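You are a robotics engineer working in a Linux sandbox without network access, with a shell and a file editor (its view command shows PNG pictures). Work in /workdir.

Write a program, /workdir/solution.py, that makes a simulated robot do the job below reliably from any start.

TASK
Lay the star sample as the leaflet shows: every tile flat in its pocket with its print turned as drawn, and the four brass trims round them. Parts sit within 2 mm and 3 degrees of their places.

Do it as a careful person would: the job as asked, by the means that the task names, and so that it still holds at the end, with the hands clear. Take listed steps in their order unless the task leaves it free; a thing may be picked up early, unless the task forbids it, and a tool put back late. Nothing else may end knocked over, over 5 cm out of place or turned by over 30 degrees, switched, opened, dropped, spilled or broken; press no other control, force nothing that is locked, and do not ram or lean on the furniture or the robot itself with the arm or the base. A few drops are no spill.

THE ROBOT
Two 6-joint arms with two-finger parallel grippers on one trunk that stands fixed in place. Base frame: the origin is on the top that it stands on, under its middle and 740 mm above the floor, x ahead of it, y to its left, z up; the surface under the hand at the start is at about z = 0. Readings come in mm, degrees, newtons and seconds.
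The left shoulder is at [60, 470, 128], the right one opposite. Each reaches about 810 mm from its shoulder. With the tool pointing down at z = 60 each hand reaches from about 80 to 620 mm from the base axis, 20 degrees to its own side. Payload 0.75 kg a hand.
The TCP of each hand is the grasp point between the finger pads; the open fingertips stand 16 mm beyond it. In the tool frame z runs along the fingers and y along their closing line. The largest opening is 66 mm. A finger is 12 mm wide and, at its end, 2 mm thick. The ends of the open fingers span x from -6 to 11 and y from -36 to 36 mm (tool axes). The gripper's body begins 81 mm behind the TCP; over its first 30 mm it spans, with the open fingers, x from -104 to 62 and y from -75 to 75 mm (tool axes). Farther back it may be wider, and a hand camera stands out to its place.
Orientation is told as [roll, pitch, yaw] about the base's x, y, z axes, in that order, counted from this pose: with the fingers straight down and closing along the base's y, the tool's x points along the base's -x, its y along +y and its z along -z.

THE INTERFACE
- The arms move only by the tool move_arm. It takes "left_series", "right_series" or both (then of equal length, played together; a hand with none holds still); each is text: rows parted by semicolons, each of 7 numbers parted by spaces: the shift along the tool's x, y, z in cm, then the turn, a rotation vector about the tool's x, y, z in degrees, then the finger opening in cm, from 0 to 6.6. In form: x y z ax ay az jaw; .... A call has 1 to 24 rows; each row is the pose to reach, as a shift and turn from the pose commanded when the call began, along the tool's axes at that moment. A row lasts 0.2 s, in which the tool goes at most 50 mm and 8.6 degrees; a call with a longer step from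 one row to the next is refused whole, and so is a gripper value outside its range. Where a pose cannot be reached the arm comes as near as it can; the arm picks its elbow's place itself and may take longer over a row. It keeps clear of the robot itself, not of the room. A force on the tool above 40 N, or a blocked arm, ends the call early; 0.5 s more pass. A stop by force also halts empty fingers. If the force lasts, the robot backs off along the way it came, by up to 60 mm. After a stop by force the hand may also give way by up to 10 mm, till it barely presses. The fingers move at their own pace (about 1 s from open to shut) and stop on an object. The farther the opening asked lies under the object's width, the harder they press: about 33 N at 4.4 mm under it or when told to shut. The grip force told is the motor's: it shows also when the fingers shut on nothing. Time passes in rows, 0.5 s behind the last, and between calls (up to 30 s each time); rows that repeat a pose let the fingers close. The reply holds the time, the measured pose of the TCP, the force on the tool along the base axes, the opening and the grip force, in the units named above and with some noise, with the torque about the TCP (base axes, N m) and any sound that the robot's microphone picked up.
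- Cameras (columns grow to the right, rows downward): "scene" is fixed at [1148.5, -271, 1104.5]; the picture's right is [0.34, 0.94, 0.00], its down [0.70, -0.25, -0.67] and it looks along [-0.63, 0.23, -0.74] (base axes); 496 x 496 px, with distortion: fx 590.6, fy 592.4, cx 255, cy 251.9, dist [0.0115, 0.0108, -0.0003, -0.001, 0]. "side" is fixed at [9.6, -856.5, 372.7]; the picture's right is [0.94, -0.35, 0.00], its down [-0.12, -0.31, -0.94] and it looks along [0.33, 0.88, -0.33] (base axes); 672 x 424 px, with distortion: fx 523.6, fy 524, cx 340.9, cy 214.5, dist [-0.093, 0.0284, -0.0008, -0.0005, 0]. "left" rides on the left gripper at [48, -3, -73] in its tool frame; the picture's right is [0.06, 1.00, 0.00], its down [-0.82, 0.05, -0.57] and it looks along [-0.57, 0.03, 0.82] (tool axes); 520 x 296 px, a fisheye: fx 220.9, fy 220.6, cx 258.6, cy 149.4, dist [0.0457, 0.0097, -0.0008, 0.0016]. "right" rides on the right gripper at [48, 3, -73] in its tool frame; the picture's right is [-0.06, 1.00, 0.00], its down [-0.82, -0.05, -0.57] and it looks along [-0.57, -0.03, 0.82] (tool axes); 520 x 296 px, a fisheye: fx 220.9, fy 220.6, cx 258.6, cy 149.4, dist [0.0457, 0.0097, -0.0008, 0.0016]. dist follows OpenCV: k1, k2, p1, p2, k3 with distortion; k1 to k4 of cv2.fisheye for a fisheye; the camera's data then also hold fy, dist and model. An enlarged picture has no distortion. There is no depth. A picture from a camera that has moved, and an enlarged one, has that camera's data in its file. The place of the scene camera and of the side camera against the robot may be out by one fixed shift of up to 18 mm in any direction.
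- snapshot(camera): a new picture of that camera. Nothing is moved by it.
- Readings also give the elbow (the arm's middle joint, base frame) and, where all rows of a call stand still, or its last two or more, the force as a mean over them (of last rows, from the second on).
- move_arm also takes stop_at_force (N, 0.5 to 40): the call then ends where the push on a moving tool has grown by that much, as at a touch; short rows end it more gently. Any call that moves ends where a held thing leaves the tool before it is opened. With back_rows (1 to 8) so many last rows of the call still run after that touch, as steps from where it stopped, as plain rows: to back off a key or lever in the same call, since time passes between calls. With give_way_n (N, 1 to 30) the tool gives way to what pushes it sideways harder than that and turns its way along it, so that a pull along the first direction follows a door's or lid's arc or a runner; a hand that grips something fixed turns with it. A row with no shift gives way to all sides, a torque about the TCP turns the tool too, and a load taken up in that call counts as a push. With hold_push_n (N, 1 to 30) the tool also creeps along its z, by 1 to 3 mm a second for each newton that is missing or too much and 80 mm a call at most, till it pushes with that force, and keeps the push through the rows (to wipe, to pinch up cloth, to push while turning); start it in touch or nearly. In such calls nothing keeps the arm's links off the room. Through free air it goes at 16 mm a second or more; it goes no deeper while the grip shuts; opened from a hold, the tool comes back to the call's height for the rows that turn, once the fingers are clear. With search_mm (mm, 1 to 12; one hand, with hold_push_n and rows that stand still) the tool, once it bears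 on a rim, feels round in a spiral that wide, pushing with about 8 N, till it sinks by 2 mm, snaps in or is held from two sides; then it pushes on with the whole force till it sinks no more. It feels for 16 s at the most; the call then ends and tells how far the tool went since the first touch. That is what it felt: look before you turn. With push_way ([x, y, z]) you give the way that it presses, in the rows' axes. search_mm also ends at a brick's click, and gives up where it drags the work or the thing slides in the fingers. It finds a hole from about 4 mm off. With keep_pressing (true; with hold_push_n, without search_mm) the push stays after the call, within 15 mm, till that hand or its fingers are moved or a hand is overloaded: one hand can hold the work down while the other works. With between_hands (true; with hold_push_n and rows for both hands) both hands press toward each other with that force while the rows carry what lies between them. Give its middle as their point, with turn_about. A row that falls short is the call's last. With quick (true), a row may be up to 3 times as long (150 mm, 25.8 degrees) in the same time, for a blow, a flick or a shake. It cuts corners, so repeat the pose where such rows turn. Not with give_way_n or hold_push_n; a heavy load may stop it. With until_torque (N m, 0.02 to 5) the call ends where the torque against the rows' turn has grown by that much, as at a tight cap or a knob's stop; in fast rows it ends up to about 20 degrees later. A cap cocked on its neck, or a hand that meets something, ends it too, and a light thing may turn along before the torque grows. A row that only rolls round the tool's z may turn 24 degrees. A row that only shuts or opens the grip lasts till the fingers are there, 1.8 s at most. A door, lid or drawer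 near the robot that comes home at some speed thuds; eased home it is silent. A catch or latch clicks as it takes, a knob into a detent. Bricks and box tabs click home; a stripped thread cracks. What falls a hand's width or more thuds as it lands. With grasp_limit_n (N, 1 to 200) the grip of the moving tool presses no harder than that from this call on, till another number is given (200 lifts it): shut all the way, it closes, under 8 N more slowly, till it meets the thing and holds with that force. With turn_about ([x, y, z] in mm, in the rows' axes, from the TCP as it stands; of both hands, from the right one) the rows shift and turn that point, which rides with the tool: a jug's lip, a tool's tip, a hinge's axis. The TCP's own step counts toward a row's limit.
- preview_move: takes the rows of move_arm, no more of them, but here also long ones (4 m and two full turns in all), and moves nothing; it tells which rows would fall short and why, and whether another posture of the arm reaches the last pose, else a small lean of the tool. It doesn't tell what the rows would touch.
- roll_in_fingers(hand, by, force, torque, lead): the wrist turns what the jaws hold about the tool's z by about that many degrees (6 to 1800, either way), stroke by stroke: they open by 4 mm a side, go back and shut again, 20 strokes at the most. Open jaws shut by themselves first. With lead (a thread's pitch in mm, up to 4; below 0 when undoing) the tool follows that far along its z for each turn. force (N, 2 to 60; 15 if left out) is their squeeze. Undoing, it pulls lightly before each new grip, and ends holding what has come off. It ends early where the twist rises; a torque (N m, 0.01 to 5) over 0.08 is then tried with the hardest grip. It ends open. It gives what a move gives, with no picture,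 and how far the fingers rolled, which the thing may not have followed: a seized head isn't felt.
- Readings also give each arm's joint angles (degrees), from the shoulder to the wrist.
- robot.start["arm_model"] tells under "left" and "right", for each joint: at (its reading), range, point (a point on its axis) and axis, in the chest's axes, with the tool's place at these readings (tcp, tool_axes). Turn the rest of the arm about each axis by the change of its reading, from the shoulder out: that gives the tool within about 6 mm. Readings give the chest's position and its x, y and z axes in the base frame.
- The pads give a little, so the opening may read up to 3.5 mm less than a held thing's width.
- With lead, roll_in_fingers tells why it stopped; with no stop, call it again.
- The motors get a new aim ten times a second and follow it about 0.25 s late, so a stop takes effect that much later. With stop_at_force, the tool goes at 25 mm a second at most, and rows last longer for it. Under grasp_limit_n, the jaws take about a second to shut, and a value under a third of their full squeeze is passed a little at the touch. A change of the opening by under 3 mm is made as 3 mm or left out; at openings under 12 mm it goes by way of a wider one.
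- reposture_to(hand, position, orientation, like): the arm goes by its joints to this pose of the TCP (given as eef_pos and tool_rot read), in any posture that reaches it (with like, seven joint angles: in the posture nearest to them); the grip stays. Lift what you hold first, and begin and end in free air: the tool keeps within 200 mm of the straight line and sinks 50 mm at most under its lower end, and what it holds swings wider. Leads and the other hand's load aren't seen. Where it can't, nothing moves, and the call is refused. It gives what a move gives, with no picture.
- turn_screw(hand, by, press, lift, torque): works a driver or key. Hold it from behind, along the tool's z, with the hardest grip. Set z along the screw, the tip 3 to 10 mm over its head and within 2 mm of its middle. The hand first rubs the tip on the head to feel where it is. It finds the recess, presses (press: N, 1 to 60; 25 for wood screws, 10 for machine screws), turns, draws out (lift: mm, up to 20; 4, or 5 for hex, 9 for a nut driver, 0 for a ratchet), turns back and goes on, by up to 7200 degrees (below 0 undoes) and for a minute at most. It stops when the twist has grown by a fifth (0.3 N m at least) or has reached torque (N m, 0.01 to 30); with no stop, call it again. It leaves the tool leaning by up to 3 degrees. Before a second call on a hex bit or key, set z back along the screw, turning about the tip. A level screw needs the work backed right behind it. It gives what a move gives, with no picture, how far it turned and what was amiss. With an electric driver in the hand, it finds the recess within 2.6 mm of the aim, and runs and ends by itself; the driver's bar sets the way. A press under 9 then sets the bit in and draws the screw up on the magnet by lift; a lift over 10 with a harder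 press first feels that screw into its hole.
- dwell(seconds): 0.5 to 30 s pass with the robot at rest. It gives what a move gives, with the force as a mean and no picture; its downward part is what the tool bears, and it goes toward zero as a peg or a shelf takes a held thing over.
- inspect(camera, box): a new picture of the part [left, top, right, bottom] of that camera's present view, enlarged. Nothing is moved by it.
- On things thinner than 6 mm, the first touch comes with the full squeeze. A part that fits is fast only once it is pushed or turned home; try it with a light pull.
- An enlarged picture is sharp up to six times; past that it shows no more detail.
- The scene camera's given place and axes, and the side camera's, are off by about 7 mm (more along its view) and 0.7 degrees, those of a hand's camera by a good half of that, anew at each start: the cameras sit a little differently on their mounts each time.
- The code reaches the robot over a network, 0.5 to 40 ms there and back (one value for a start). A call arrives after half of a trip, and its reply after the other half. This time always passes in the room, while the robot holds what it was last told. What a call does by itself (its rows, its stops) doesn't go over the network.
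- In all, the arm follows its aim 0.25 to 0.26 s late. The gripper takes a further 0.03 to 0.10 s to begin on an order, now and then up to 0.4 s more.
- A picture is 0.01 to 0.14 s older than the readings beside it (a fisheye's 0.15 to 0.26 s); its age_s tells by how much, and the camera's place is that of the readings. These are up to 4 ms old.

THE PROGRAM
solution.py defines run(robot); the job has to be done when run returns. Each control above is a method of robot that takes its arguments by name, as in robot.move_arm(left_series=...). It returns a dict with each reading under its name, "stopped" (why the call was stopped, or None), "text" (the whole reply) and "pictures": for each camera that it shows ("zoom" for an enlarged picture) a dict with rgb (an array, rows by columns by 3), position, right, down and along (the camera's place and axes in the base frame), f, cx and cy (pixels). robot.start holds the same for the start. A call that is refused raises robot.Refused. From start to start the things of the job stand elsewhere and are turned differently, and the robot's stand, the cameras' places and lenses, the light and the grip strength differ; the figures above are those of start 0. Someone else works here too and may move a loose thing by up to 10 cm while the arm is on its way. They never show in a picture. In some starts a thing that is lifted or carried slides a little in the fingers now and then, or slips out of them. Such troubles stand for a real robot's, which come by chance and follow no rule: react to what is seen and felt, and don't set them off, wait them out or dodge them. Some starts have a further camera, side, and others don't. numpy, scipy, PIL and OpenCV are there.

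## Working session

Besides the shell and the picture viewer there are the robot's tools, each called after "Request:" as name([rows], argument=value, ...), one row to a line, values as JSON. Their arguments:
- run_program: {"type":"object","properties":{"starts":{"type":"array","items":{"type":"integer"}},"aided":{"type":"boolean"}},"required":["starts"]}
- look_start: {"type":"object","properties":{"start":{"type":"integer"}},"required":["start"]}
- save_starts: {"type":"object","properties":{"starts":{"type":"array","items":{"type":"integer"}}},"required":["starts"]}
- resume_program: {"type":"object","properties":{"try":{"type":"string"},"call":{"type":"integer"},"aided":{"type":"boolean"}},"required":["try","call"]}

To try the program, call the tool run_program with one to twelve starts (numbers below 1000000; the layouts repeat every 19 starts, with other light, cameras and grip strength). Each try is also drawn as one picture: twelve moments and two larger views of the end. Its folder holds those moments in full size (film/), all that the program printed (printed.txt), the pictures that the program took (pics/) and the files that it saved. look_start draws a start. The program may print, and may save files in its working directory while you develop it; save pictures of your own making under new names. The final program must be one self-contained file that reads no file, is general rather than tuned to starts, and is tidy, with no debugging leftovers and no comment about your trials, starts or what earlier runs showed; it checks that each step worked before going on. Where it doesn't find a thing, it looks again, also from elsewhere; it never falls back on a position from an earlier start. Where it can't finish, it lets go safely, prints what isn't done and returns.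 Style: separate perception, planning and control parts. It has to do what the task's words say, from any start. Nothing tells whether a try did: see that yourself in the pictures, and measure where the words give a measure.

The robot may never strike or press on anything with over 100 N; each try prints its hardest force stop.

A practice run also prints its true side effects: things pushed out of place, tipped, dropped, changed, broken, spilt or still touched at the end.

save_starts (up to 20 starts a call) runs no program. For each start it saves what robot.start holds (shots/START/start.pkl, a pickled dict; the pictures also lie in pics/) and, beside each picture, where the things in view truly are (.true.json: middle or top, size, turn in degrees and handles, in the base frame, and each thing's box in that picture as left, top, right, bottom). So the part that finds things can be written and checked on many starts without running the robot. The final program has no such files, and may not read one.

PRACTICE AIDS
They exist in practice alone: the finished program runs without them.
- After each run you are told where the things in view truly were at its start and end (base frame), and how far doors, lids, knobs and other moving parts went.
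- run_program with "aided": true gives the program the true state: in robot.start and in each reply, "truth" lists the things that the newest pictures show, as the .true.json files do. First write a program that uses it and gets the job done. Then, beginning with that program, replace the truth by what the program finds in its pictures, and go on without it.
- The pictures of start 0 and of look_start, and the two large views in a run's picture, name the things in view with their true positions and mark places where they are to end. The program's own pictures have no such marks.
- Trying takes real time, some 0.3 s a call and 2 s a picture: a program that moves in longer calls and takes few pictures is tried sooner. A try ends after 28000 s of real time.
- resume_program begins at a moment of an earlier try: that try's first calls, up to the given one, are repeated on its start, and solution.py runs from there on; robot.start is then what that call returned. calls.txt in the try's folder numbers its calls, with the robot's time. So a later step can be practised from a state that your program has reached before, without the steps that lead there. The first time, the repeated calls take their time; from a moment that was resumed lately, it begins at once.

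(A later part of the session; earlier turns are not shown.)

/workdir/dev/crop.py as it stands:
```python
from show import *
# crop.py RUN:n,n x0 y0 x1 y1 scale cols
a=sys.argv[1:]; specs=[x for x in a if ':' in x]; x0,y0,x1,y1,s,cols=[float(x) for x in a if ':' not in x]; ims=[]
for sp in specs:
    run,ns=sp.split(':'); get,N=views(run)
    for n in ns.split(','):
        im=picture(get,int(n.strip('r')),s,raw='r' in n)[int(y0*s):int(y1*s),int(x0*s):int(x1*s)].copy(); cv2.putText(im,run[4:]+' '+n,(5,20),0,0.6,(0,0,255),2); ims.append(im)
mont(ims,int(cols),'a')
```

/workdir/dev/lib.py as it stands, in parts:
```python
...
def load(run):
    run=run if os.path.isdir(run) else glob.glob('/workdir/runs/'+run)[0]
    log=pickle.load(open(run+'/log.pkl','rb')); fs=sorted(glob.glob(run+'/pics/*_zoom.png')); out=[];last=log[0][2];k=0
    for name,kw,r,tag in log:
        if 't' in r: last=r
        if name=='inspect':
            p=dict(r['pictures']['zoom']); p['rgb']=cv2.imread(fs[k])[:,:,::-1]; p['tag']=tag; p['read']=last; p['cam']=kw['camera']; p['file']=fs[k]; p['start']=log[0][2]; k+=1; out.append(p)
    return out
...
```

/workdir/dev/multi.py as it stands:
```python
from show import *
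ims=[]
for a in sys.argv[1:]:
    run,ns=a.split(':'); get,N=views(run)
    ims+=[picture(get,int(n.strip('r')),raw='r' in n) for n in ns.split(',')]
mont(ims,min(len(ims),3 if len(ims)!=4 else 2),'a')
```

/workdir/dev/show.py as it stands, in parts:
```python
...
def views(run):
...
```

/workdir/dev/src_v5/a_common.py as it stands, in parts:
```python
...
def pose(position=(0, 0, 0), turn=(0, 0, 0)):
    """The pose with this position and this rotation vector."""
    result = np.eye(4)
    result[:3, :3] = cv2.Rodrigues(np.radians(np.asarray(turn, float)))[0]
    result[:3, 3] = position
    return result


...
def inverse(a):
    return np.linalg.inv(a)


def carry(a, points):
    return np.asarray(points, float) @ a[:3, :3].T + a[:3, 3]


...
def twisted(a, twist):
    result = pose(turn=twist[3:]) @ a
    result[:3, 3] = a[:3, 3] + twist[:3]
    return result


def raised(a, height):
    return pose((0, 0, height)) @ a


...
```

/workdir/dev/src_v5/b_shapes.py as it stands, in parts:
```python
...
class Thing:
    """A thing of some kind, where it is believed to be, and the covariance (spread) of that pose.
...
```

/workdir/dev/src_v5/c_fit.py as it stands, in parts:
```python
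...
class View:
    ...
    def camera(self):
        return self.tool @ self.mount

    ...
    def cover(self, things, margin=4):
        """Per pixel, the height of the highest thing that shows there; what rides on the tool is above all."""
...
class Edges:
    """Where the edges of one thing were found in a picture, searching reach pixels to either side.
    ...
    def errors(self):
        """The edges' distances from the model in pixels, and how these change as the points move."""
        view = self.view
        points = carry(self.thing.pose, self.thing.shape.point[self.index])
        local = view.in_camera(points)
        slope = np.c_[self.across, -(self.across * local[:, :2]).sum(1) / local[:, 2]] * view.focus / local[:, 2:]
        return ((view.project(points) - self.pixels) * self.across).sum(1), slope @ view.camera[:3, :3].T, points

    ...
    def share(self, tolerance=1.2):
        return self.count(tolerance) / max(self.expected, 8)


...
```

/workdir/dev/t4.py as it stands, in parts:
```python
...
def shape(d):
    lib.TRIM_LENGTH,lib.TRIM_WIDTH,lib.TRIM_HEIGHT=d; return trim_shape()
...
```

```bash
cd /workdir/dev; cat f.sh; cat ../runs/028_start36/calls.txt | cut -c1-250; python3 - <<'EOF'
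import pickle
log=pickle.load(open('/workdir/runs/028_start36/log.pkl','rb'))
for n,k,r,t in log: print(n,k,{a:r[a] for a in r if 'eef' in a or 'rot' in a or 'joint' in a})
EOF
./f.sh 028_start39 380 460 200
```

```text
#!/bin/bash
awk -F'[][ ]' -v a=$2 -v b=$3 '$2>=a && $2<=b' /workdir/runs/$1/dbg.txt | sed 's/np.float64//g; s/array//g; s/  */ /g; s/\[ /[/g; s/ \]/]/g' | cut -c1-${4:-200}
1 1.5 s reposture_to
2 3.8 s reposture_to
start {} {'left_eef_pos': [287.3, 15.1, 211.5], 'left_tool_rot': [1.2, 0.6, -0.5], 'left_joint angles': [63.4, 35.4, 0.0, 40.6, 0.0, 105.4, 62.9], 'right_eef_pos': [352.6, -223.6, 213.8], 'right_tool_rot': [-0.6, 1.0, 0.3], 'right_joint angles': [40.0, 5.2, 0.0, 86.3, 0.2, 89.7, 39.7]}
reposture_to {'hand': 'right', 'position': [231.07579855386987, -399.55805250810266, 234.1881791142721], 'orientation': [0.3552944093742451, -0.8647947233434083, -0.0026813795417347406], 'like': [22.33302906106448, -33.40605035968804, 0.0, 119.84490887519792, 0.023334822685541212, 93.59816628212468, 22.287843709530364]} {'left_eef_pos': [287.5, 15.1, 211.5], 'left_tool_rot': [1.2, 0.5, -0.5], 'left_joint angles': [63.4, 35.4, 0.0, 40.6, 0.0, 105.4, 62.9], 'right_eef_pos': [232.0, -397.6, 232.6], 'right_tool_rot': [0.2, -0.4, 0.0], 'right_joint angles': [22.8, -33.1, 0.0, 119.2, 0.1, 93.5, 22.7]}
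reposture_to {'hand': 'left', 'position': [231.07549690837186, 399.55678925288765, 234.18908244695638], 'orientation': [-0.3563294166026423, -0.864599293941255, 0.002688585204716772], 'like': [22.393849727459383, -33.38856123791038, 0.0, 119.8356284573448, 0.018658600690230287, 93.5912030965481, 22.34564840980002]} {'left_eef_pos': [231.3, 397.3, 232.4], 'left_tool_rot': [-0.2, -0.1, 0.0], 'left_joint angles': [22.8, -33.1, 0.0, 119.2, 0.2, 93.7, 22.8], 'right_eef_pos': [231.3, -397.9, 231.9], 'right_tool_rot': [0.2, -0.3, 0.0], 'right_joint angles': [22.7, -33.2, 0.0, 119.4, 0.1, 93.6, 22.7]}
[381 p155 t523] misfit [1.04 0.88] [-0.73 -0.22 0.81 -0.14 -0.59 -0.18] grid 0.90 [-0.15 -0.05 0.15 0.02]
[381 p155 t523] right the corner tile of step 5 at (-80, -79) mm from the grid's middle from [375.98 -189.32 14.87] yaw 0 lean 0 gap 7.0 shift 0 slot yaw 6
[385 p156 t532] above part 1.00 seen [0.55 1.51 -3.8 -1.16 -0.27 -0.08] -> [0.39 1.73 -3.56] z 11.3 tilt 0.1
[387 p157 t535] miss [-0.45 0.32 -10.41 0.2 -0.06 0.24] part 0.91 seen [-0.97 0.56 -0.62 -1.37 0.02 -0.2] -> [-0.85 0.71 -0.71] z 10.5 tilt 0.2
[389 p158 t537] miss [0.27 0.27 0.44 0.66 -0.7 -0.29] part 0.84 seen [0.19 -0.47 0.31 -1.28 0.53 -0.33] -> [0.29 -0.25 0.25] z 10.8 tilt 0.2
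[390 p158 t538] gripped 48.9 [1.92 0. 22.43] [0.27 0.5 0.37 0.4 0.38 0.6] [-1.1 -2.2 -0.7]
[392 p159 t540] lifted held 0.93 seen [-0.09 -0.23 0.64 -0.05 -0.36 0.14] -> [0.12 -0.22 0.28 -0.08]
[393 p159 t543] MISHAP stopped in row 8 (right hand): the held thing left the tool; the commanded pose is now the measured one
[400 p161 t555] FOUND None
[420 p169 t601] right the corner tile of step 5 at (-80, 80) mm from the grid's middle from [377.55 -267.33 12.56] yaw 90 lean 18 gap 7.0 shift 0 slot yaw -84
[422 p170 t608] lost part 0.09 [-2.92 0.15 -0.58 0.02 -0.11 -0.14]
[422 p170 t608] MISHAP a corner part is not where it was
[426 p171 t611] FOUND ('corner', ([443.12, -275.4 , 17.58]), -3, 0)
[426 p171 t611] right the corner tile of step 5 at (-80, 80) mm from the grid's middle from [443.11 -275.44 11.58] yaw 270 lean 18 gap 7.0 shift 0 slot yaw -84
[429 p172 t620] above part 1.00 seen [-0.68 -1.55 -1.46 -0.91 -0.14 0.48] -> [-0.67 -1.3 -1.29] z 10.3 tilt 0.0
[431 p173 t623] miss [-0.53 1.13 -11.54 0.18 0.07 0.28] part 1.00 seen [0.67 0.35 -0.26 -1.27 0.36 0.06] -> [0.7 0.55 -0.16] z 10.1 tilt 0.1
[433 p174 t625] miss [0.03 0.1 0.39 0.45 0.07 -0.3] part 1.00 seen [0.01 0.05 -0.26 -1.03 0.33 0.05] -> [0.07 0.23 -0.12] z 10.0 tilt 0.1
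[434 p174 t626] gripped 48.9 [0.21 0. 23.56] [0.25 0.5 0.35 0.4 0.38 0.6] [0.7 -0.5 1.3]
[436 p175 t628] lifted held 0.99 seen [0.04 -0.15 -0.06 -0.02 -0.21 0.22] -> [0.05 -0.14 -0.01 -0.04]
[438 p176 t634] over held 0.85 seen [-0.21 -0.2 0.82 -0.01 0.53 0.27] -> [-0.04 -0.15 0.27 0.07] grid 0.89 [2.15 1.05 -0.79 0.08]
[440 p177 t636] miss [-1.02 -0.27 -9.43 0.13 0.22 0.13] held 1.00 seen [-0.49 -0.21 1.21 -0.05 0.14 0.32] -> [-0.1 -0.12 0.41 0.05] grid 0.96 [-0.27 -0.54 0.45 -0.12]
[442 p178 t637] miss [-1.75 0.79 1.73 0.63 0.98 0.2] held 0.99 seen [-0.48 -0.21 1.21 -0.09 0.18 0.33] -> [-0.1 -0.12 0.43 0.06] grid 0.96 [-0.27 0.11 -0.82 -0.09]
[444 p179 t638] miss [-0.5 -0.19 0.63 0.32 0.61 -0.08] held 1.00 seen [-0.48 -0.2 1.24 -0.12 0.22 0.32] -> [-0.1 -0.11 0.44 0.06] grid 0.95 [0.02 0.17 -0.24 -0.03]
[447 p180 t641] misfit [0.5 0.53] [-0.05 -0.09 -0.58 -1.05 0.2 0.77] grid 0.89 [0.45 0.41 0.88 0.16]
[447 p180 t641] right the corner tile of step 5 at (79, -80) mm from the grid's middle from [307.05 -130.99 12.77] yaw 90 lean 10 gap 7.0 shift 0 slot yaw -84
[450 p181 t649] lost part 0.37 [-3.44 2.18 -1.33 -0.28 -0.5 2.44]
[450 p181 t649] MISHAP a corner part is not where it was
[456 p183 t658] FOUND None
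```

```bash
cd /workdir/dev; python3 multi.py 028_start39:160,161,181,r181,182,183
```

```text
(no output)
```

View /workdir/view/a.png

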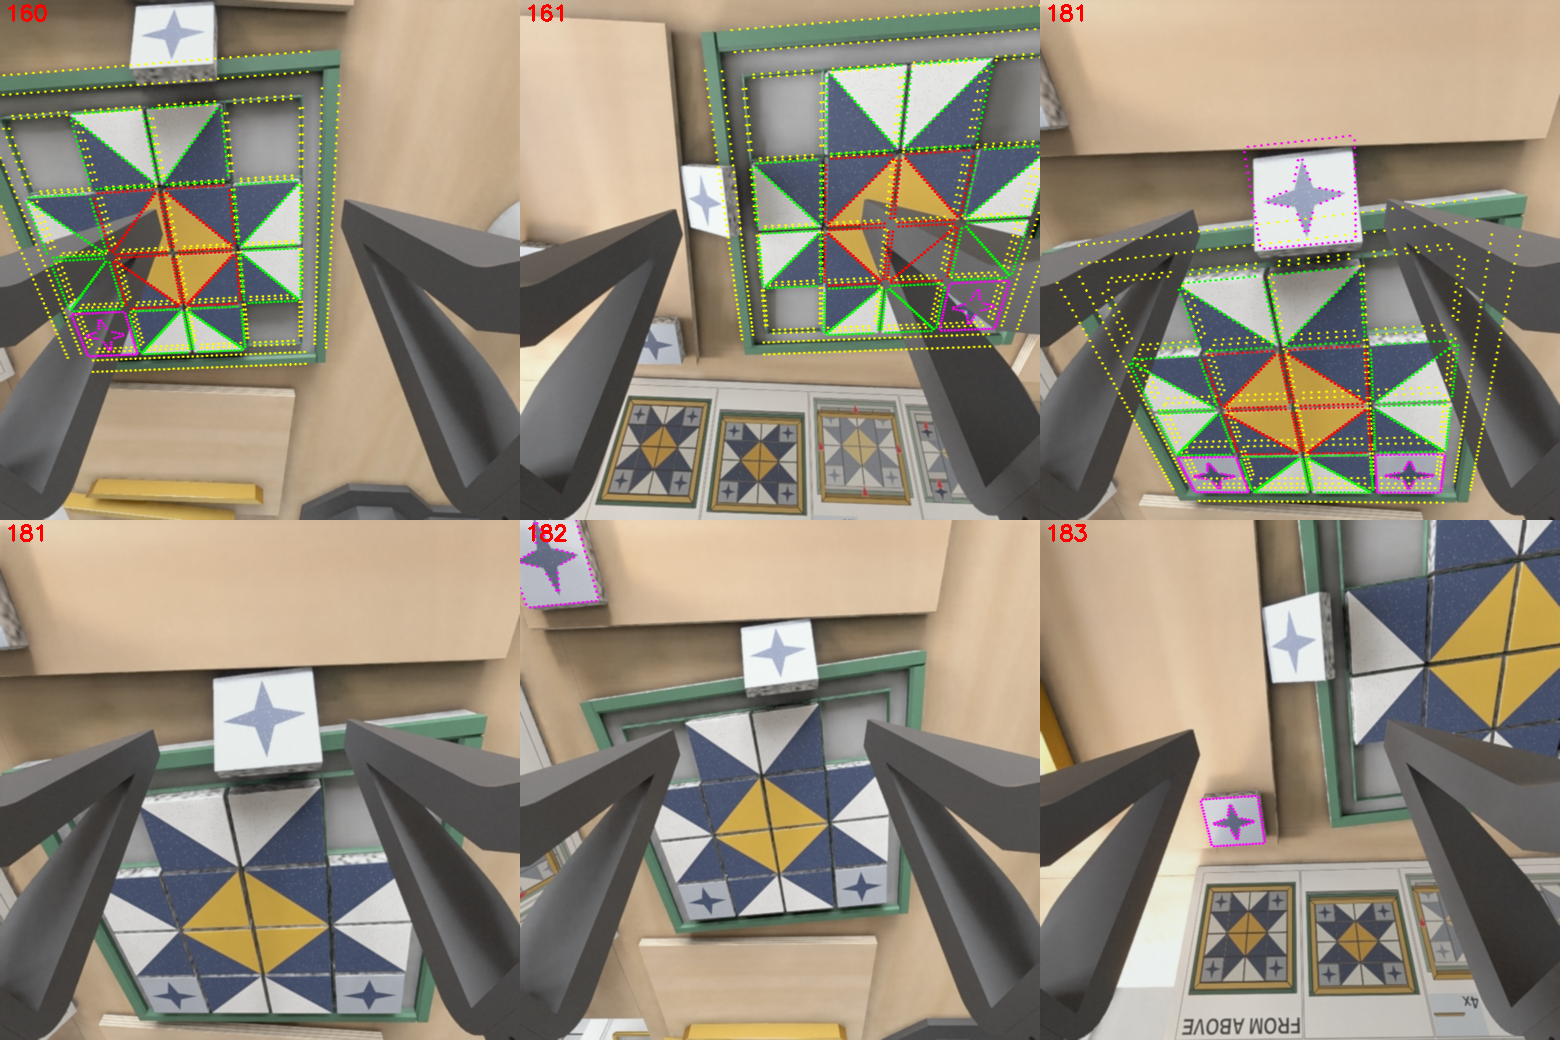

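```bash
cd /workdir/dev; ./f.sh 028_start18 480 660 215 | grep -v "^\S* \S* \S* \(lifted\|over\)" | sed 's/held.*grid/ g/' | tail -n +1 | cut -c1-210 | head -120
```

```text
[480 p200 t690] miss [-1.07 -0.18 -3.03 -0.09 0.31 -0.]  g 0.78 [0.07 -0.26 -0.35 -0.05]
[482 p201 t691] miss [-1.18 -0.13 -2.92 -0.17 0.48 0.07]  g 0.77 [-0.01 -0.06 -0.12 0.01]
[484 p202 t692] miss [-1.03 -0.23 -3.05 -0.32 0.57 0.03]  g 0.81 [0.12 0.15 0.26 -0.]
[486 p203 t693] miss [-1.06 -0.22 -2.94 -0.4 0.73 -0.01]  g 0.79 [0.03 0.02 -0.11 0.]
[488 p204 t695] miss [-1. -0.24 -3.05 -0.47 0.62 -0.03]  g 0.84 [0. 0.11 0.14 -0.02]
[490 p205 t696] miss [-1.16 -0.12 -2.82 -0.55 0.8 -0.07]  g 0.86 [0.05 -0.02 -0.03 -0.03]
[492 p206 t697] miss [-1.22 -0.07 -2.69 -0.57 0.7 0.01]  g 0.85 [-0.04 0. -0.12 0.03]
[494 p207 t698] miss [-1.57 0.17 -2.19 -0.66 0.74 -0.02]  g 0.80 [-0.24 0.13 0.02 -0.01]
[496 p208 t700] miss [-1.33 0.37 -2.42 -1.17 0.51 0.17]  g 0.83 [0.08 0.01 -0.06 0.05]
[498 p209 t701] miss [-1.23 0.41 -2.53 -1.25 0.29 0.16]  g 0.83 [-0.04 0.02 0.16 -0.01]
[500 p210 t702] miss [-1.38 0.54 -2.29 -1.36 0.21 0.13]  g 0.78 [-0.06 -0.1 -0.11 0.03]
[502 p211 t703] miss [-1.46 0.58 -2.13 -1.25 0.31 0.12]  g 0.80 [-0.01 -0.03 -0.09 -0.]
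[504 p212 t704] miss [-1.5 0.59 -2.03 -1.16 0.32 0.14]  g 0.78 [0.02 0.07 -0.12 -0.]
[505 p212 t706] MISHAP the hand does not settle
[517 p214 t728] study [369.24 424.12] 7482/0.89/1/0 7411/0.85/1/0 6618/0.78/0/0 6421/0.58/0/0 6400/0.78/0/0 5869/0.70/0/-0 (([370.41, 425.06, 18.5]), (0.2), ([-0., 0., 1.]))
[517 p214 t728] FOUND ('trim', ([370.41, 425.06, 18.5]), 0, 0)
[517 p214 t728] left the trim of step 6 at (114, -0) mm from the grid's middle from [370.41 425.06 9.5] yaw 0 lean -10 gap 7.0 shift -25 slot yaw -89
[519 p215 t734] end part 0.98 seen [8.91 -2.23 0.83 -0. 1.51 -0.23] -> [5.69 -1.96 -0.21] z -2.2 tilt 5.6
[521 p216 t736] above part 0.96 seen [0.17 0.77 0.1 0. -1.02 0.01] -> [0.14 0.54 0.56] z -0.8 tilt 5.1
[523 p217 t738] miss [0.95 -1.24 -10.2 -0.32 -0.42 -0.06] part 0.96 seen [0. -0.28 -0.11 -0. -1.13 -0.09] -> [0.02 -0.2 -0.04] z -0.8 tilt 5.1
[525 p218 t740] miss [2.32 -1.06 1.42 -0.22 -0.53 0.06] part 0.80 seen [0.01 -0. 0.19 0.01 -0.74 0.09] -> [0.02 0.01 0.03] z -0.7 tilt 5.1
[527 p219 t741] miss [-0.75 0.3 -1.23 0.2 0.43 -0.12] part 0.94 seen [0.01 -0.18 0.1 0. -0.99 0.01] -> [0.01 -0.12 0.02] z -0.6 tilt 5.1
[528 p219 t742] gripped 11.1 [-18.88 0. 35.14] [0.85 0.5 0.99 0.4 0.62 0.6] [-1.7 -0.7 -0.2]
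[534 p222 t752] miss [1.24 -0.9 -14.42 -0. -0.28 0.35]  g 0.84 [1.11 -0.58 0.01 -0.01]
[535 p222 t753] MISHAP stopped in row 3 (left hand): the held thing left the tool; the commanded pose is now the measured one
[543 p224 t766] study [456.36 39.54] 9744/0.98/1/-90 9521/0.69/1/24 9130/0.65/0/24 8727/0.88/0/90 8621/0.63/0/-24 8394/0.48/0/-24 (([455. , 35.53, 36.25]), (86.7), ([-0.01, -1. , -0.]))
[543 p224 t766] FOUND ('trim', ([455. , 35.53, 36.25]), 87, 1)
[543 p224 t766] STAND UP left [463.98 35.01 36.25] 180 0 7.0 to [338.36 -228.56 12.]
[546 p225 t776] end part 1.00 seen [-0. -3.23 -5.61 -0.73 0.04 0.01] -> [0.01 -2.34 -1.39] z 28.6 tilt 0.1
[548 p226 t778] above part 0.85 seen [-0.23 0.01 -0.47 -0.2 0.01 -0.28] -> [-0.18 -0.02 -0.14] z 28.5 tilt 0.1
[550 p227 t781] lost part 0.53 [0.36 -0.02 -0.07 0.01 -0. -0.31]
[550 p227 t781] MISHAP a trim part is not where it was
[558 p229 t794] study [455.83 40.18] 9894/0.99/1/-90 9401/0.64/1/24 9038/0.55/1/24 8848/0.88/0/90 8510/0.53/0/-24 8281/0.52/0/-24 (([454.97, 35.51, 36.14]), (86.7), ([-0.01, -1. , -0.]))
[558 p229 t794] FOUND ('trim', ([454.97, 35.51, 36.14]), 87, 1)
[558 p229 t794] STAND UP left [463.96 34.99 36.14] 180 0 7.0 to [338.36 -228.56 12.]
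[561 p230 t804] end part 0.94 seen [-0.02 -3.08 -5.73 -0.63 0.03 -0.09] -> [0.03 -2.23 -1.37] z 28.5 tilt 0.1
[563 p231 t806] above part 0.96 seen [-0.01 -0. -0.75 -0.26 0.01 -0.23] -> [-0.02 -0.02 -0.17] z 28.4 tilt 0.1
[565 p232 t808] lost part 0.55 [0.18 -0.01 -0.06 0.02 -0. -0.26]
[565 p232 t808] MISHAP a trim part is not where it was
[573 p234 t821] study [455.98 40.27] 9983/1.00/1/-90 9474/0.73/0/24 8970/0.89/0/90 8864/0.65/0/-24 8619/0.50/0/24 8290/0.46/0/-24 (([454.97, 35.58, 36.08]), (86.7), ([-0.01, -1. , -0.]))
[573 p234 t821] FOUND ('trim', ([454.97, 35.58, 36.08]), 87, 1)
[573 p234 t821] STAND UP left [463.95 35.07 36.08] 180 0 7.0 to [338.36 -228.56 12.]
[576 p235 t831] end part 0.95 seen [-0.13 -3.3 -5.39 -0.6 0.03 -0.1] -> [-0.12 -2.36 -1.11] z 28.8 tilt 0.1
[578 p236 t833] above part 0.96 seen [0.09 -0.01 -0.77 -0.41 0.02 -0.23] -> [0.08 -0.03 -0.18] z 28.6 tilt 0.1
[580 p237 t835] lost part 0.49 [0.29 -0.02 -0.05 0.01 -0. -0.25]
[580 p237 t835] MISHAP a trim part is not where it was
[588 p239 t849] study [455.93 40.2] 9837/0.99/1/-90 9600/0.83/0/24 8783/0.89/0/90 8734/0.54/0/24 8675/0.56/0/-24 8084/0.44/0/-24 (([454.96, 35.63, 36.21]), (86.7), ([-0.01, -1. , -0.]))
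[588 p239 t849] FOUND ('trim', ([454.96, 35.63, 36.21]), 87, 1)
[588 p239 t849] STAND UP left [463.95 35.11 36.21] 180 0 7.0 to [338.36 -228.56 12.]
[591 p240 t858] end part 0.98 seen [-0.04 -3.32 -5.84 -0.73 0.04 -0.] -> [-0.04 -2.39 -1.43] z 28.5 tilt 0.1
[593 p241 t860] above part 0.96 seen [0.04 -0.01 -0.81 -0.32 0.02 -0.2] -> [0.03 -0.03 -0.18] z 28.3 tilt 0.1
[595 p242 t863] lost part 0.45 [0.67 -0.04 -0.05 0.01 0. 0.14]
[595 p242 t863] MISHAP a trim part is not where it was
[603 p244 t876] study [455.95 40.22] 10154/0.87/1/24 9995/0.99/1/-90 8989/0.54/0/24 8984/0.69/0/-24 8836/0.89/0/90 8137/0.43/0/-24 (([455.08, 35.95, 25.2]), (86.7), ([-0. , 0.41, 0.91]))
[603 p244 t876] FOUND ('trim', ([455.08, 35.95, 25.2]), 87, 24)
[603 p244 t876] right the trim of step 6 at (-114, 0) mm from the grid's middle from [336.57 -378.53 9.76] yaw 180 lean 0 gap 7.0 shift 0 slot yaw -89
[607 p245 t890] end part 1.00 seen [-0.4 -0.45 1.08 0. 0.06 -0.26] -> [0.03 -0.28 0.18] z 9.5 tilt 0.2
[609 p246 t892] above part 1.00 seen [-0. 0.01 0.18 -0. -0.07 -0.02] -> [-0.01 0. 0.03] z 9.6 tilt 0.2
[611 p247 t894] miss [0.3 0.38 -11.56 0.13 0. 0.12] part 1.00 seen [-0. -0.19 0.41 0. 0.21 -0.03] -> [0. -0.16 0.15] z 9.8 tilt 0.2
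[613 p248 t896] miss [-0.46 -0.16 0.09 0.47 -0.92 0.08] part 1.00 seen [0. -0.21 0.49 0. 0.35 -0.] -> [0. -0.19 0.19] z 10.1 tilt 0.1
[614 p248 t897] gripped 11.1 [2.15 0. 28.92] [0.99 0.5 1.11 0.4 1.06 0.6] [-1.7 -0.2 0.7]
[621 p251 t908] miss [-0.19 0.14 -12.09 0.05 0.2 -0.27]  g 0.89 [-0.4 -0.17 -0.18 0.09]
[623 p252 t910] miss [0.51 0.06 -0.45 -0.72 -0.53 0.17]  g 0.82 [0.69 0.64 0.19 -0.04]
[624 p253 t910] miss [0.54 3.65 -2.92 -0.73 -0.54 0.18]  g 0.81 [-0.19 0.04 -0.03 -0.01]
[626 p254 t912] miss [0.41 0.54 -0.78 -1.02 -0.54 0.01]  g 0.76 [0.13 0.06 -0.09 -0.02]
[627 p255 t912] miss [0.28 0.72 -6.19 -0.99 -0.54 0.02]  g 0.77 [-0.07 -0.12 0.08 -0.01]
[629 p256 t913] miss [-0.06 -0.2 -2.23 -1.17 -0.25 -0.1]  g 0.73 [-0.36 -0.02 0.17 0.04]
[631 p257 t914] miss [-1.17 0.4 -0.14 -0.97 0.1 -0.17]  g 0.77 [0.01 -0.22 -0.2 -0.]
[633 p258 t916] miss [-0.19 -0.02 -0.16 -1.07 -0.23 -0.16]  g 0.72 [0.12 -0.09 -0.18 0.]
[635 p259 t917] pushed [0.05 0.83 -0.15 -0.98 -0.37 -0.12]  g 0.72 [-0.02 0. -0.04 0.07] bottom 15.8 [0.5 2.8 -1.]
[643 p260 t938] misfit [0.39 0.74] [0.08 0.58 0.05 -0. -0.29 -0.15] grid 0.92 [-0.07 0.21 -0.04 -0.01]
[643 p260 t938] ASIDE left trim [451.42 36.15 16.98] to [340.08 268.2 12.]
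[645 p261 t952] lost part 0.30 [4.17 -5.02 2.31 0.93 -0.05 -0.69]
[645 p261 t952] MISHAP a trim part is not where it was
[652 p263 t964] study [456.08 39.95] 9783/0.97/1/-90 9194/0.64/0/24 8976/0.66/0/-24 8822/0.88/0/90 8659/0.53/0/24 8274/0.44/0/-24 (([454.87, 35.63, 36.02]), (86.7), ([-0.01, -1. , -0.]))
[652 p263 t964] FOUND ('trim', ([454.87, 35.63, 36.02]), 87, 1)
[652 p263 t964] STAND UP left [463.85 35.12 36.02] 180 0 7.0 to [338.36 -228.56 12.]
[655 p264 t976] end part 0.92 seen [0.18 -3.32 -5.08 -0.65 0.04 -0.02] -> [0.2 -2.43 -1.17] z 28.7 tilt 0.1
[657 p265 t978] above part 0.90 seen [-0.21 0.01 -0.6 -0.18 0.01 -0.37] -> [-0.15 -0.03 -0.19] z 28.5 tilt 0.1
[659 p266 t980] lost part 0.47 [0.36 -0.02 -0.04 -0. 0. -0.23]
[659 p266 t980] MISHAP a trim part is not where it was
```

```bash
cd /workdir/dev; ./f.sh 028_start18 440 480 215 | sed 's/held.*grid/ g/' | cut -c1-210; ./f.sh 028_start18 780 880 215 | grep -E "misfit|pushed|study|trim" | sed 's/held.*grid/ g/' | cut -c1-210; python3 multi.py 028_start18:212,214,r215,224,225,227
```

```text
[441 p182 t639] miss [0.3 -0.99 -2.29 -1.04 -0.26 0.09]  g 0.72 [0.1 -0.16 0.06 -0.02]
[443 p183 t640] miss [-0.67 -0.65 -0.95 -0.83 -0.28 -0.12]  g 0.67 [-0.34 0.75 -0.14 0.07]
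[445 p184 t642] pushed [-0.36 0.52 -1.06 -0.57 -0.25 -0.37]  g 0.67 [0.48 -0.72 -0.17 0.05] bottom 16.2 [-1.3 -0.1 -2.8]
[450 p185 t655] misfit [1.21 0.96] [0.34 0.04 0.87 0. -0.41 0.18] grid 0.93 [0.03 0. 0. -0.01]
[450 p185 t655] left the trim of step 6 at (114, -0) mm from the grid's middle from [372.44 424.13 9.62] yaw 0 lean -10 gap 7.0 shift -25 slot yaw -89
[453 p186 t663] end part 0.99 seen [6.57 -2.22 0.29 0.01 1.02 -0.25] -> [4.31 -1.99 -0.45] z 0.2 tilt 4.3
[455 p187 t665] above part 0.96 seen [0.03 0.62 -0.19 -0.01 -0.64 -0.01] -> [0.07 0.45 0.25] z 0.9 tilt 4.1
[457 p188 t667] miss [-0.07 -0.43 -12.84 -0.12 -0.13 0.07] part 0.96 seen [0. -0.1 0.02 -0. -0.82 -0.01] -> [0.02 -0.07 -0.01] z 0.9 tilt 4.1
[459 p189 t669] miss [1.3 -0.77 -0.75 -0.02 -0.25 -0.02] part 0.92 seen [0.01 -0.56 0.22 -0. -1.01 0.04] -> [0.02 -0.39 0.01] z 1.0 tilt 4.1
[460 p189 t670] gripped 11.1 [-20.03 -0. 34.57] [0.8 0.5 1.02 0.4 0.64 0.6] [0.2 0.1 -0.1]
[462 p190 t672] lifted held 0.72 seen [-0.08 0.19 -0.51 0.01 -0.14 -0.1] -> [0. 0.16 -0.09 -0.02]
[464 p191 t678] over  g 0.84 [0.43 1.49 -0.45 0.24]
[466 p192 t680] miss [0.9 -0.15 -15.05 0.04 0.03 0.06]  g 0.82 [0.69 -0.04 0.3 -0.1]
[468 p193 t682] miss [1.09 0.27 -3.48 0.58 -0.38 0.15]  g 0.83 [-0.71 0.14 0.52 -0.12]
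[470 p194 t683] miss [-0.33 -0.65 -0.89 0.48 -0.06 0.15]  g 0.85 [0.57 -0.38 0.14 -0.04]
[471 p195 t683] miss [-0.18 -4.06 -3.38 0.48 -0.03 0.14]  g 0.86 [-0. 0.14 -0.05 -0.01]
[473 p196 t685] miss [0.62 -1.83 -0.07 -0.33 0.02 0.02]  g 0.76 [-0.19 0.07 0.22 -0.02]
[475 p197 t686] miss [1.03 -1.16 -0.71 -0.06 -0.07 0.07]  g 0.73 [0.15 -0.01 -0.02 -0.02]
[477 p198 t688] miss [0.12 -0.48 -0.63 0.06 0.01 0.06]  g 0.82 [-0.18 -0.06 -0.22 0.07]
[478 p199 t688] miss [0.09 -0.57 -7.08 0.09 -0.01 0.04]  g 0.81 [-0.01 -0.02 -0.01 0.02]
[480 p200 t690] miss [-1.07 -0.18 -3.03 -0.09 0.31 -0.]  g 0.78 [0.07 -0.26 -0.35 -0.05]
[782 p306 t1237] study [338.36 -268.74] 6396/0.95/1/0 6335/0.99/1/0 5533/0.83/0/0 5510/0.86/0/0 5077/0.66/0/0 4738/0.56/0/0 (([337.09, -269.97, 19.49]), (-179.9), ([-0., 0., 1.]))
[782 p306 t1237] FOUND ('trim', ([337.09, -269.97, 19.49]), -180, 0)
[782 p306 t1237] right the trim of step 6 at (-0, -114) mm from the grid's middle from [337.09 -269.97 10.49] yaw 180 lean 0 gap 7.0 shift 0 slot yaw 1
[815 p323 t1268] pushed [-0.02 0.36 0.89 -0.14 -0.07 0.07]  g 0.84 [-0.09 0.08 -0.5 -0.] bottom 14.0 [2.6 3.5 -0.8]
[819 p324 t1275] misfit [0.68 1.69] [-0.22 0.96 0.45 -0. 0.24 -0.19] grid 0.84 [-0.16 0.04 0.05 0.02]
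[823 p326 t1280] study [337.24 -89.14] 6825/0.99/1/-0 6397/0.94/1/-0 6308/0.93/0/0 5701/0.75/0/0 5700/0.91/0/-12 5422/0.77/1/-12 (([336.62, -89.83, 23.]), (-179.6), ([0., -0., 1.]))
[823 p326 t1280] right the trim of step 6 at (-0, -114) mm from the grid's middle from [336.62 -89.83 14.] yaw 180 lean 0 gap 7.0 shift 0 slot yaw 1
[852 p341 t1307] pushed [0.3 0.28 -0.03 -0.3 -0.14 0.04]  g 0.84 [-0.14 -0.09 -0.01 -0.06] bottom 14.0 [1.1 2.2 0.6]
[856 p342 t1314] misfit [0.43 1.62] [0.07 0.98 0.3 -0. -0.14 -0.3] grid 0.84 [-0.1 0.05 0.05 0.01]
[860 p344 t1319] study [337.01 -89.16] 6730/1.00/1/-0 6209/0.81/0/0 5736/0.75/0/-12 5620/0.80/0/-0 5584/0.72/0/-0 5266/0.73/1/-12 (([335.6 , -89.78, 23.]), (-179.5), ([0., -0., 1.]))
```

View /workdir/view/a.png

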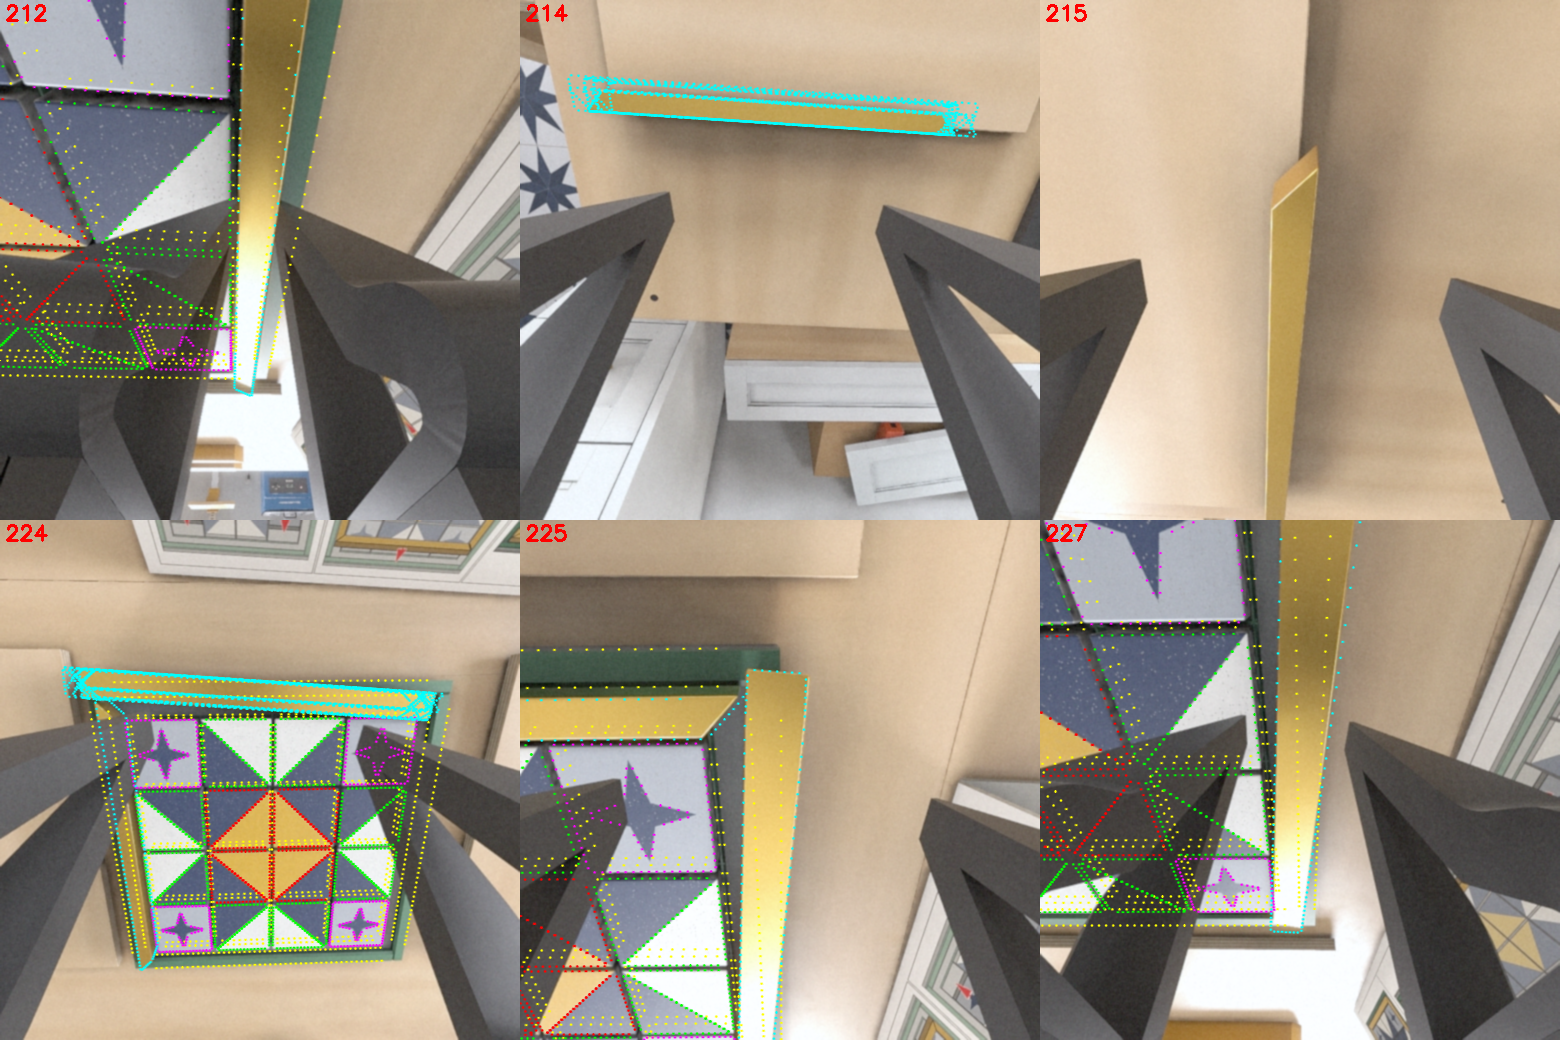

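```bash
cd /workdir/dev; python3 crop.py 028_start18:r224,r244 30 120 470 230 4 1; cp ../view/a.png ../view/b.png; ls ../runs/028_start18/film; python3 - <<'EOF'
import cv2,glob,numpy as np
fs=sorted(glob.glob('/workdir/runs/028_start18/film/*')); a=cv2.imread('/workdir/view/b.png'); ims=[cv2.imread(f) for f in fs[-2:]]; print([i.shape for i in ims])
b=np.hstack([cv2.resize(i,(880,int(880*ims[0].shape[0]/ims[0].shape[1]))) for i in ims]); cv2.imwrite('/workdir/view/a.png',np.vstack([a[:,:1760],b]))
EOF
```

```text
00_0s.png
01_36s.png
02_90s.png
03_133s.png
04_214s.png
05_310s.png
06_474s.png
07_661s.png
08_817s.png
09_960s.png
10_1187s.png
11_1354s.png
[(400, 640, 3), (400, 640, 3)]
```

View /workdir/view/a.png

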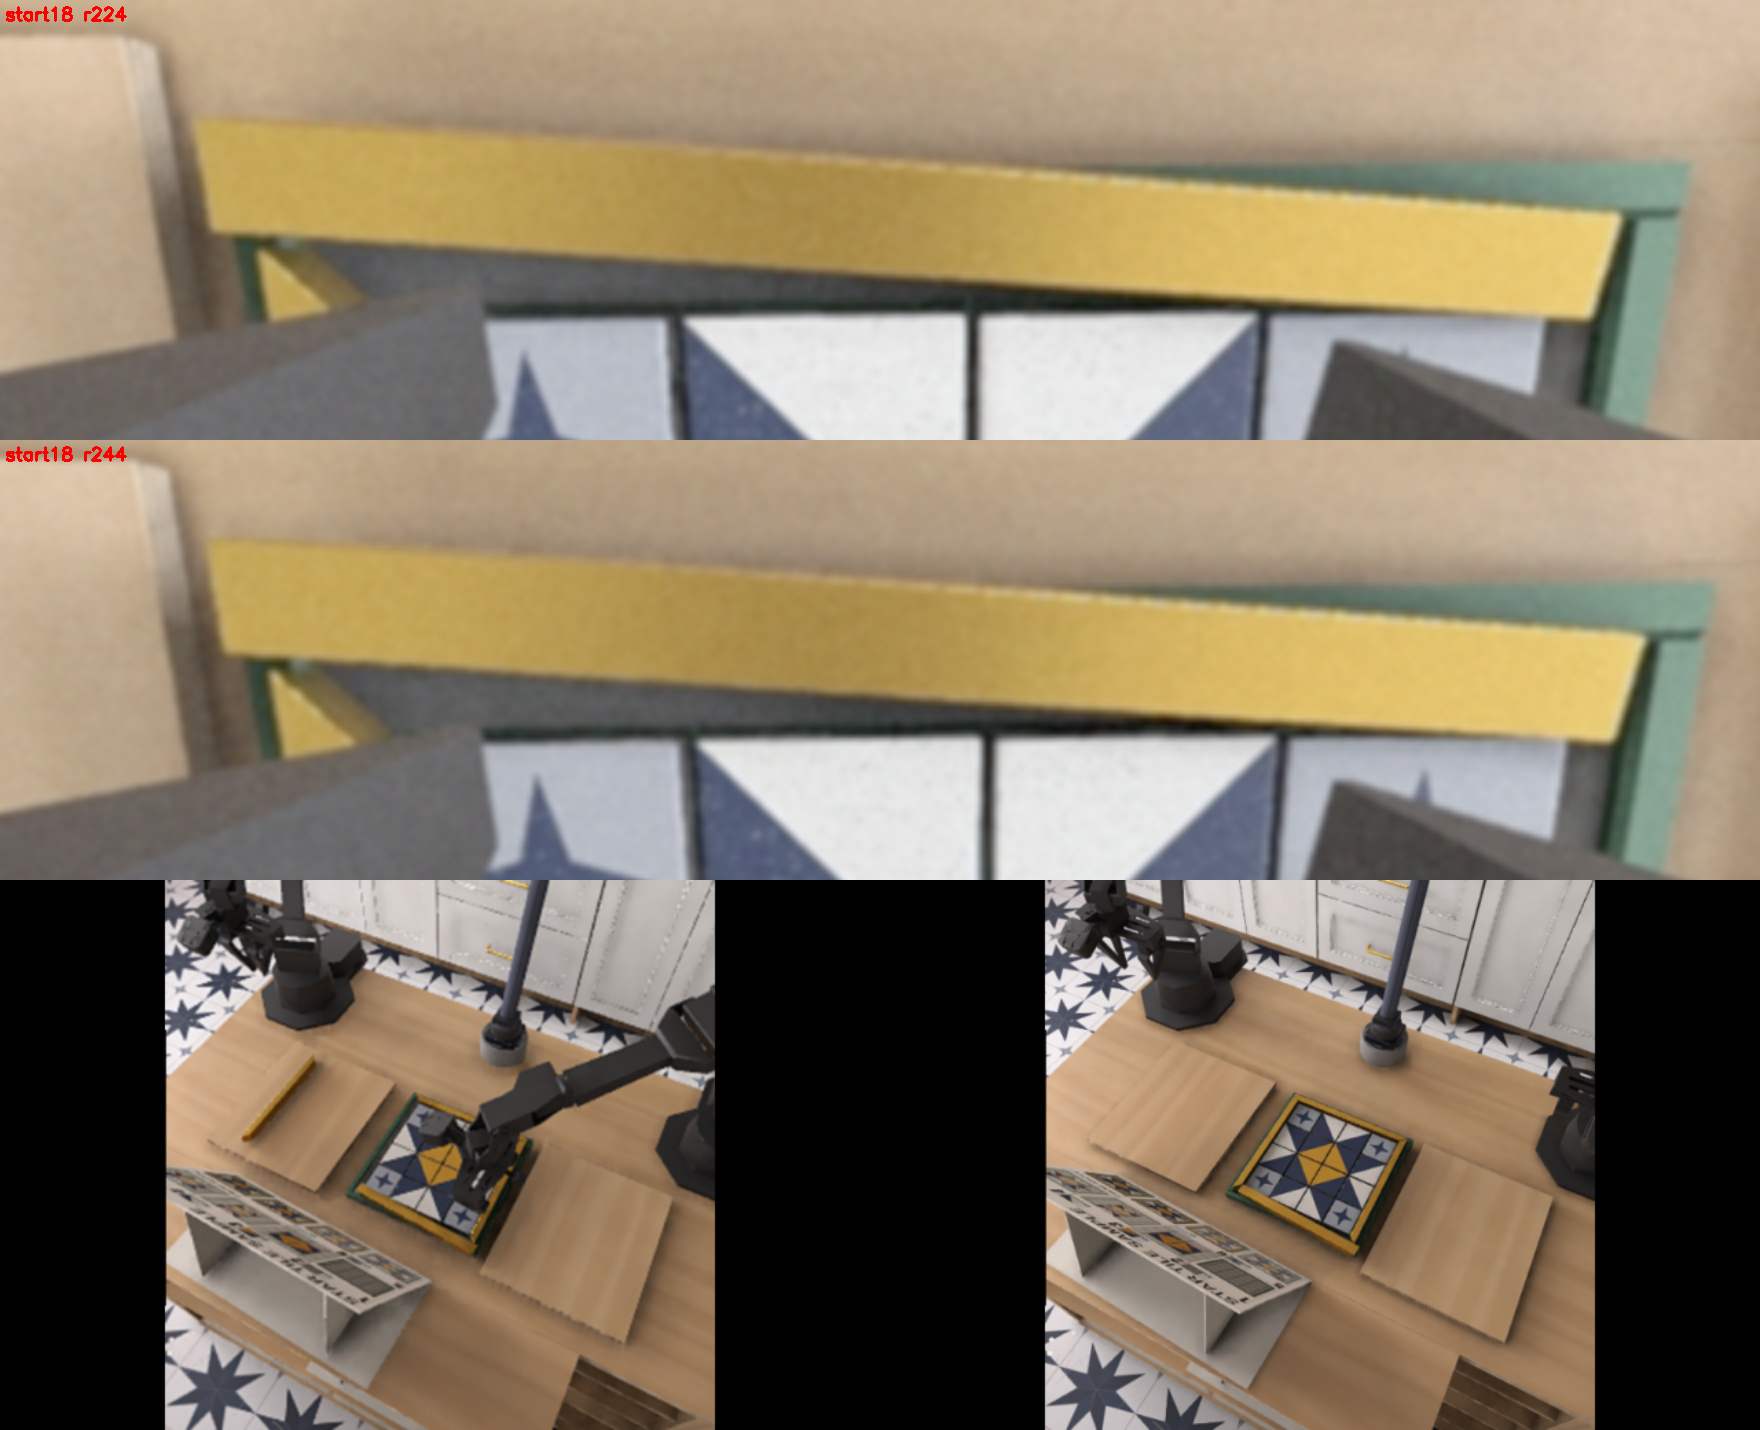

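```bash
cd /workdir/dev; cat > t20.py <<'EOF'
from show import *
get,N=views('028_start18'); V=[]
for n in (224,225,226,227,244,261,263):
    v,f=get(n); g=[x for x in f if x['things'][0][0]=='grid'][-1]; v.tool=g['tool']; G=g['things'][0][1]; laid=[Thing(k,P) for k,P,c,e in g['things'][1:]]; V.append((n,v,laid))
    if n==225: P0=f[-1]['things'][0][1]
    print(n,carry(inverse(G),v.camera[:3,3]))
for roll in (0,15,-15,30,-30,180):
  for dz in (0,-6):
    t=Thing('trim',raised(P0,dz)@pose((0,0,9))@pose(turn=(roll,0,0))@pose((0,0,-9)))
    for reach in (14,10,6,4,3,2):
        E=[Edges(v,t,v.cover(laid,2),reach) for n,v,laid in V]
        def res(x):
            keep=t.pose; t.pose=twisted(keep,x); r=np.concatenate([e.errors()[0]*np.sqrt(e.weight) for e in E]+[x/10]); t.pose=keep; return r
        t.pose=twisted(t.pose,least_squares(res,np.zeros(6),loss='cauchy',f_scale=reach/10).x)
    L=inverse(G)@t.pose
    print(roll,dz,carry(inverse(G),t.middle),L[2,:3],'bottom %.1f'%t.bottom,np.array([e.share() for e in E]))
EOF
python3 t20.py; python3 multi.py 028_start18:r225,r226,r227,r261
```

```text
224 [121.56  17.8  232.81]
225 [128.14 146.07 160.72]
226 [121.15  67.5  165.6 ]
227 [120.99  64.24 126.18]
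244 [117.94  19.56 232.17]
261 [174.75 191.69 122.56]
263 [118.55  18.8  232.38]
0 0 [120.65   6.08  28.92] [-0.03 -1.   -0.05] bottom 19.0 [0.92 0.93 0.95 0.9  0.93 0.25 0.94]
0 -6 [120.65   6.08  28.92] [-0.03 -1.   -0.05] bottom 19.0 [0.92 0.93 0.95 0.9  0.93 0.25 0.94]
15 0 [120.64   6.08  28.95] [-0.03 -1.   -0.05] bottom 19.1 [0.92 0.93 0.95 0.9  0.93 0.25 0.94]
15 -6 [120.65   6.08  28.93] [-0.03 -1.   -0.05] bottom 19.0 [0.92 0.93 0.95 0.9  0.93 0.27 0.94]
-15 0 [120.65   6.07  28.92] [-0.03 -1.   -0.05] bottom 19.0 [0.92 0.93 0.95 0.9  0.93 0.27 0.94]
-15 -6 [120.65   6.08  28.95] [-0.03 -1.   -0.05] bottom 19.0 [0.92 0.93 0.95 0.9  0.93 0.25 0.94]
30 0 [120.64   6.08  28.92] [-0.03 -1.   -0.05] bottom 19.0 [0.92 0.93 0.95 0.9  0.93 0.27 0.94]
30 -6 [120.64   6.07  28.92] [-0.03 -1.   -0.05] bottom 19.0 [0.92 0.93 0.95 0.9  0.93 0.27 0.94]
-30 0 [120.54   7.77  36.75] [ 0.01 -1.   -0.08] bottom 28.4 [0.84 0.42 0.61 0.39 0.94 0.36 0.95]
-30 -6 [120.64   6.08  28.96] [-0.03 -1.   -0.05] bottom 19.1 [0.92 0.93 0.95 0.9  0.93 0.25 0.94]
180 0 [121.19   7.91  25.56] [0.01 0.99 0.11] bottom 17.2 [0.99 1.   1.   0.71 1.   0.76 1.  ]
180 -6 [121.19   7.91  25.55] [0.01 0.99 0.11] bottom 17.2 [0.99 1.   1.   0.73 1.   0.76 1.  ]
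```

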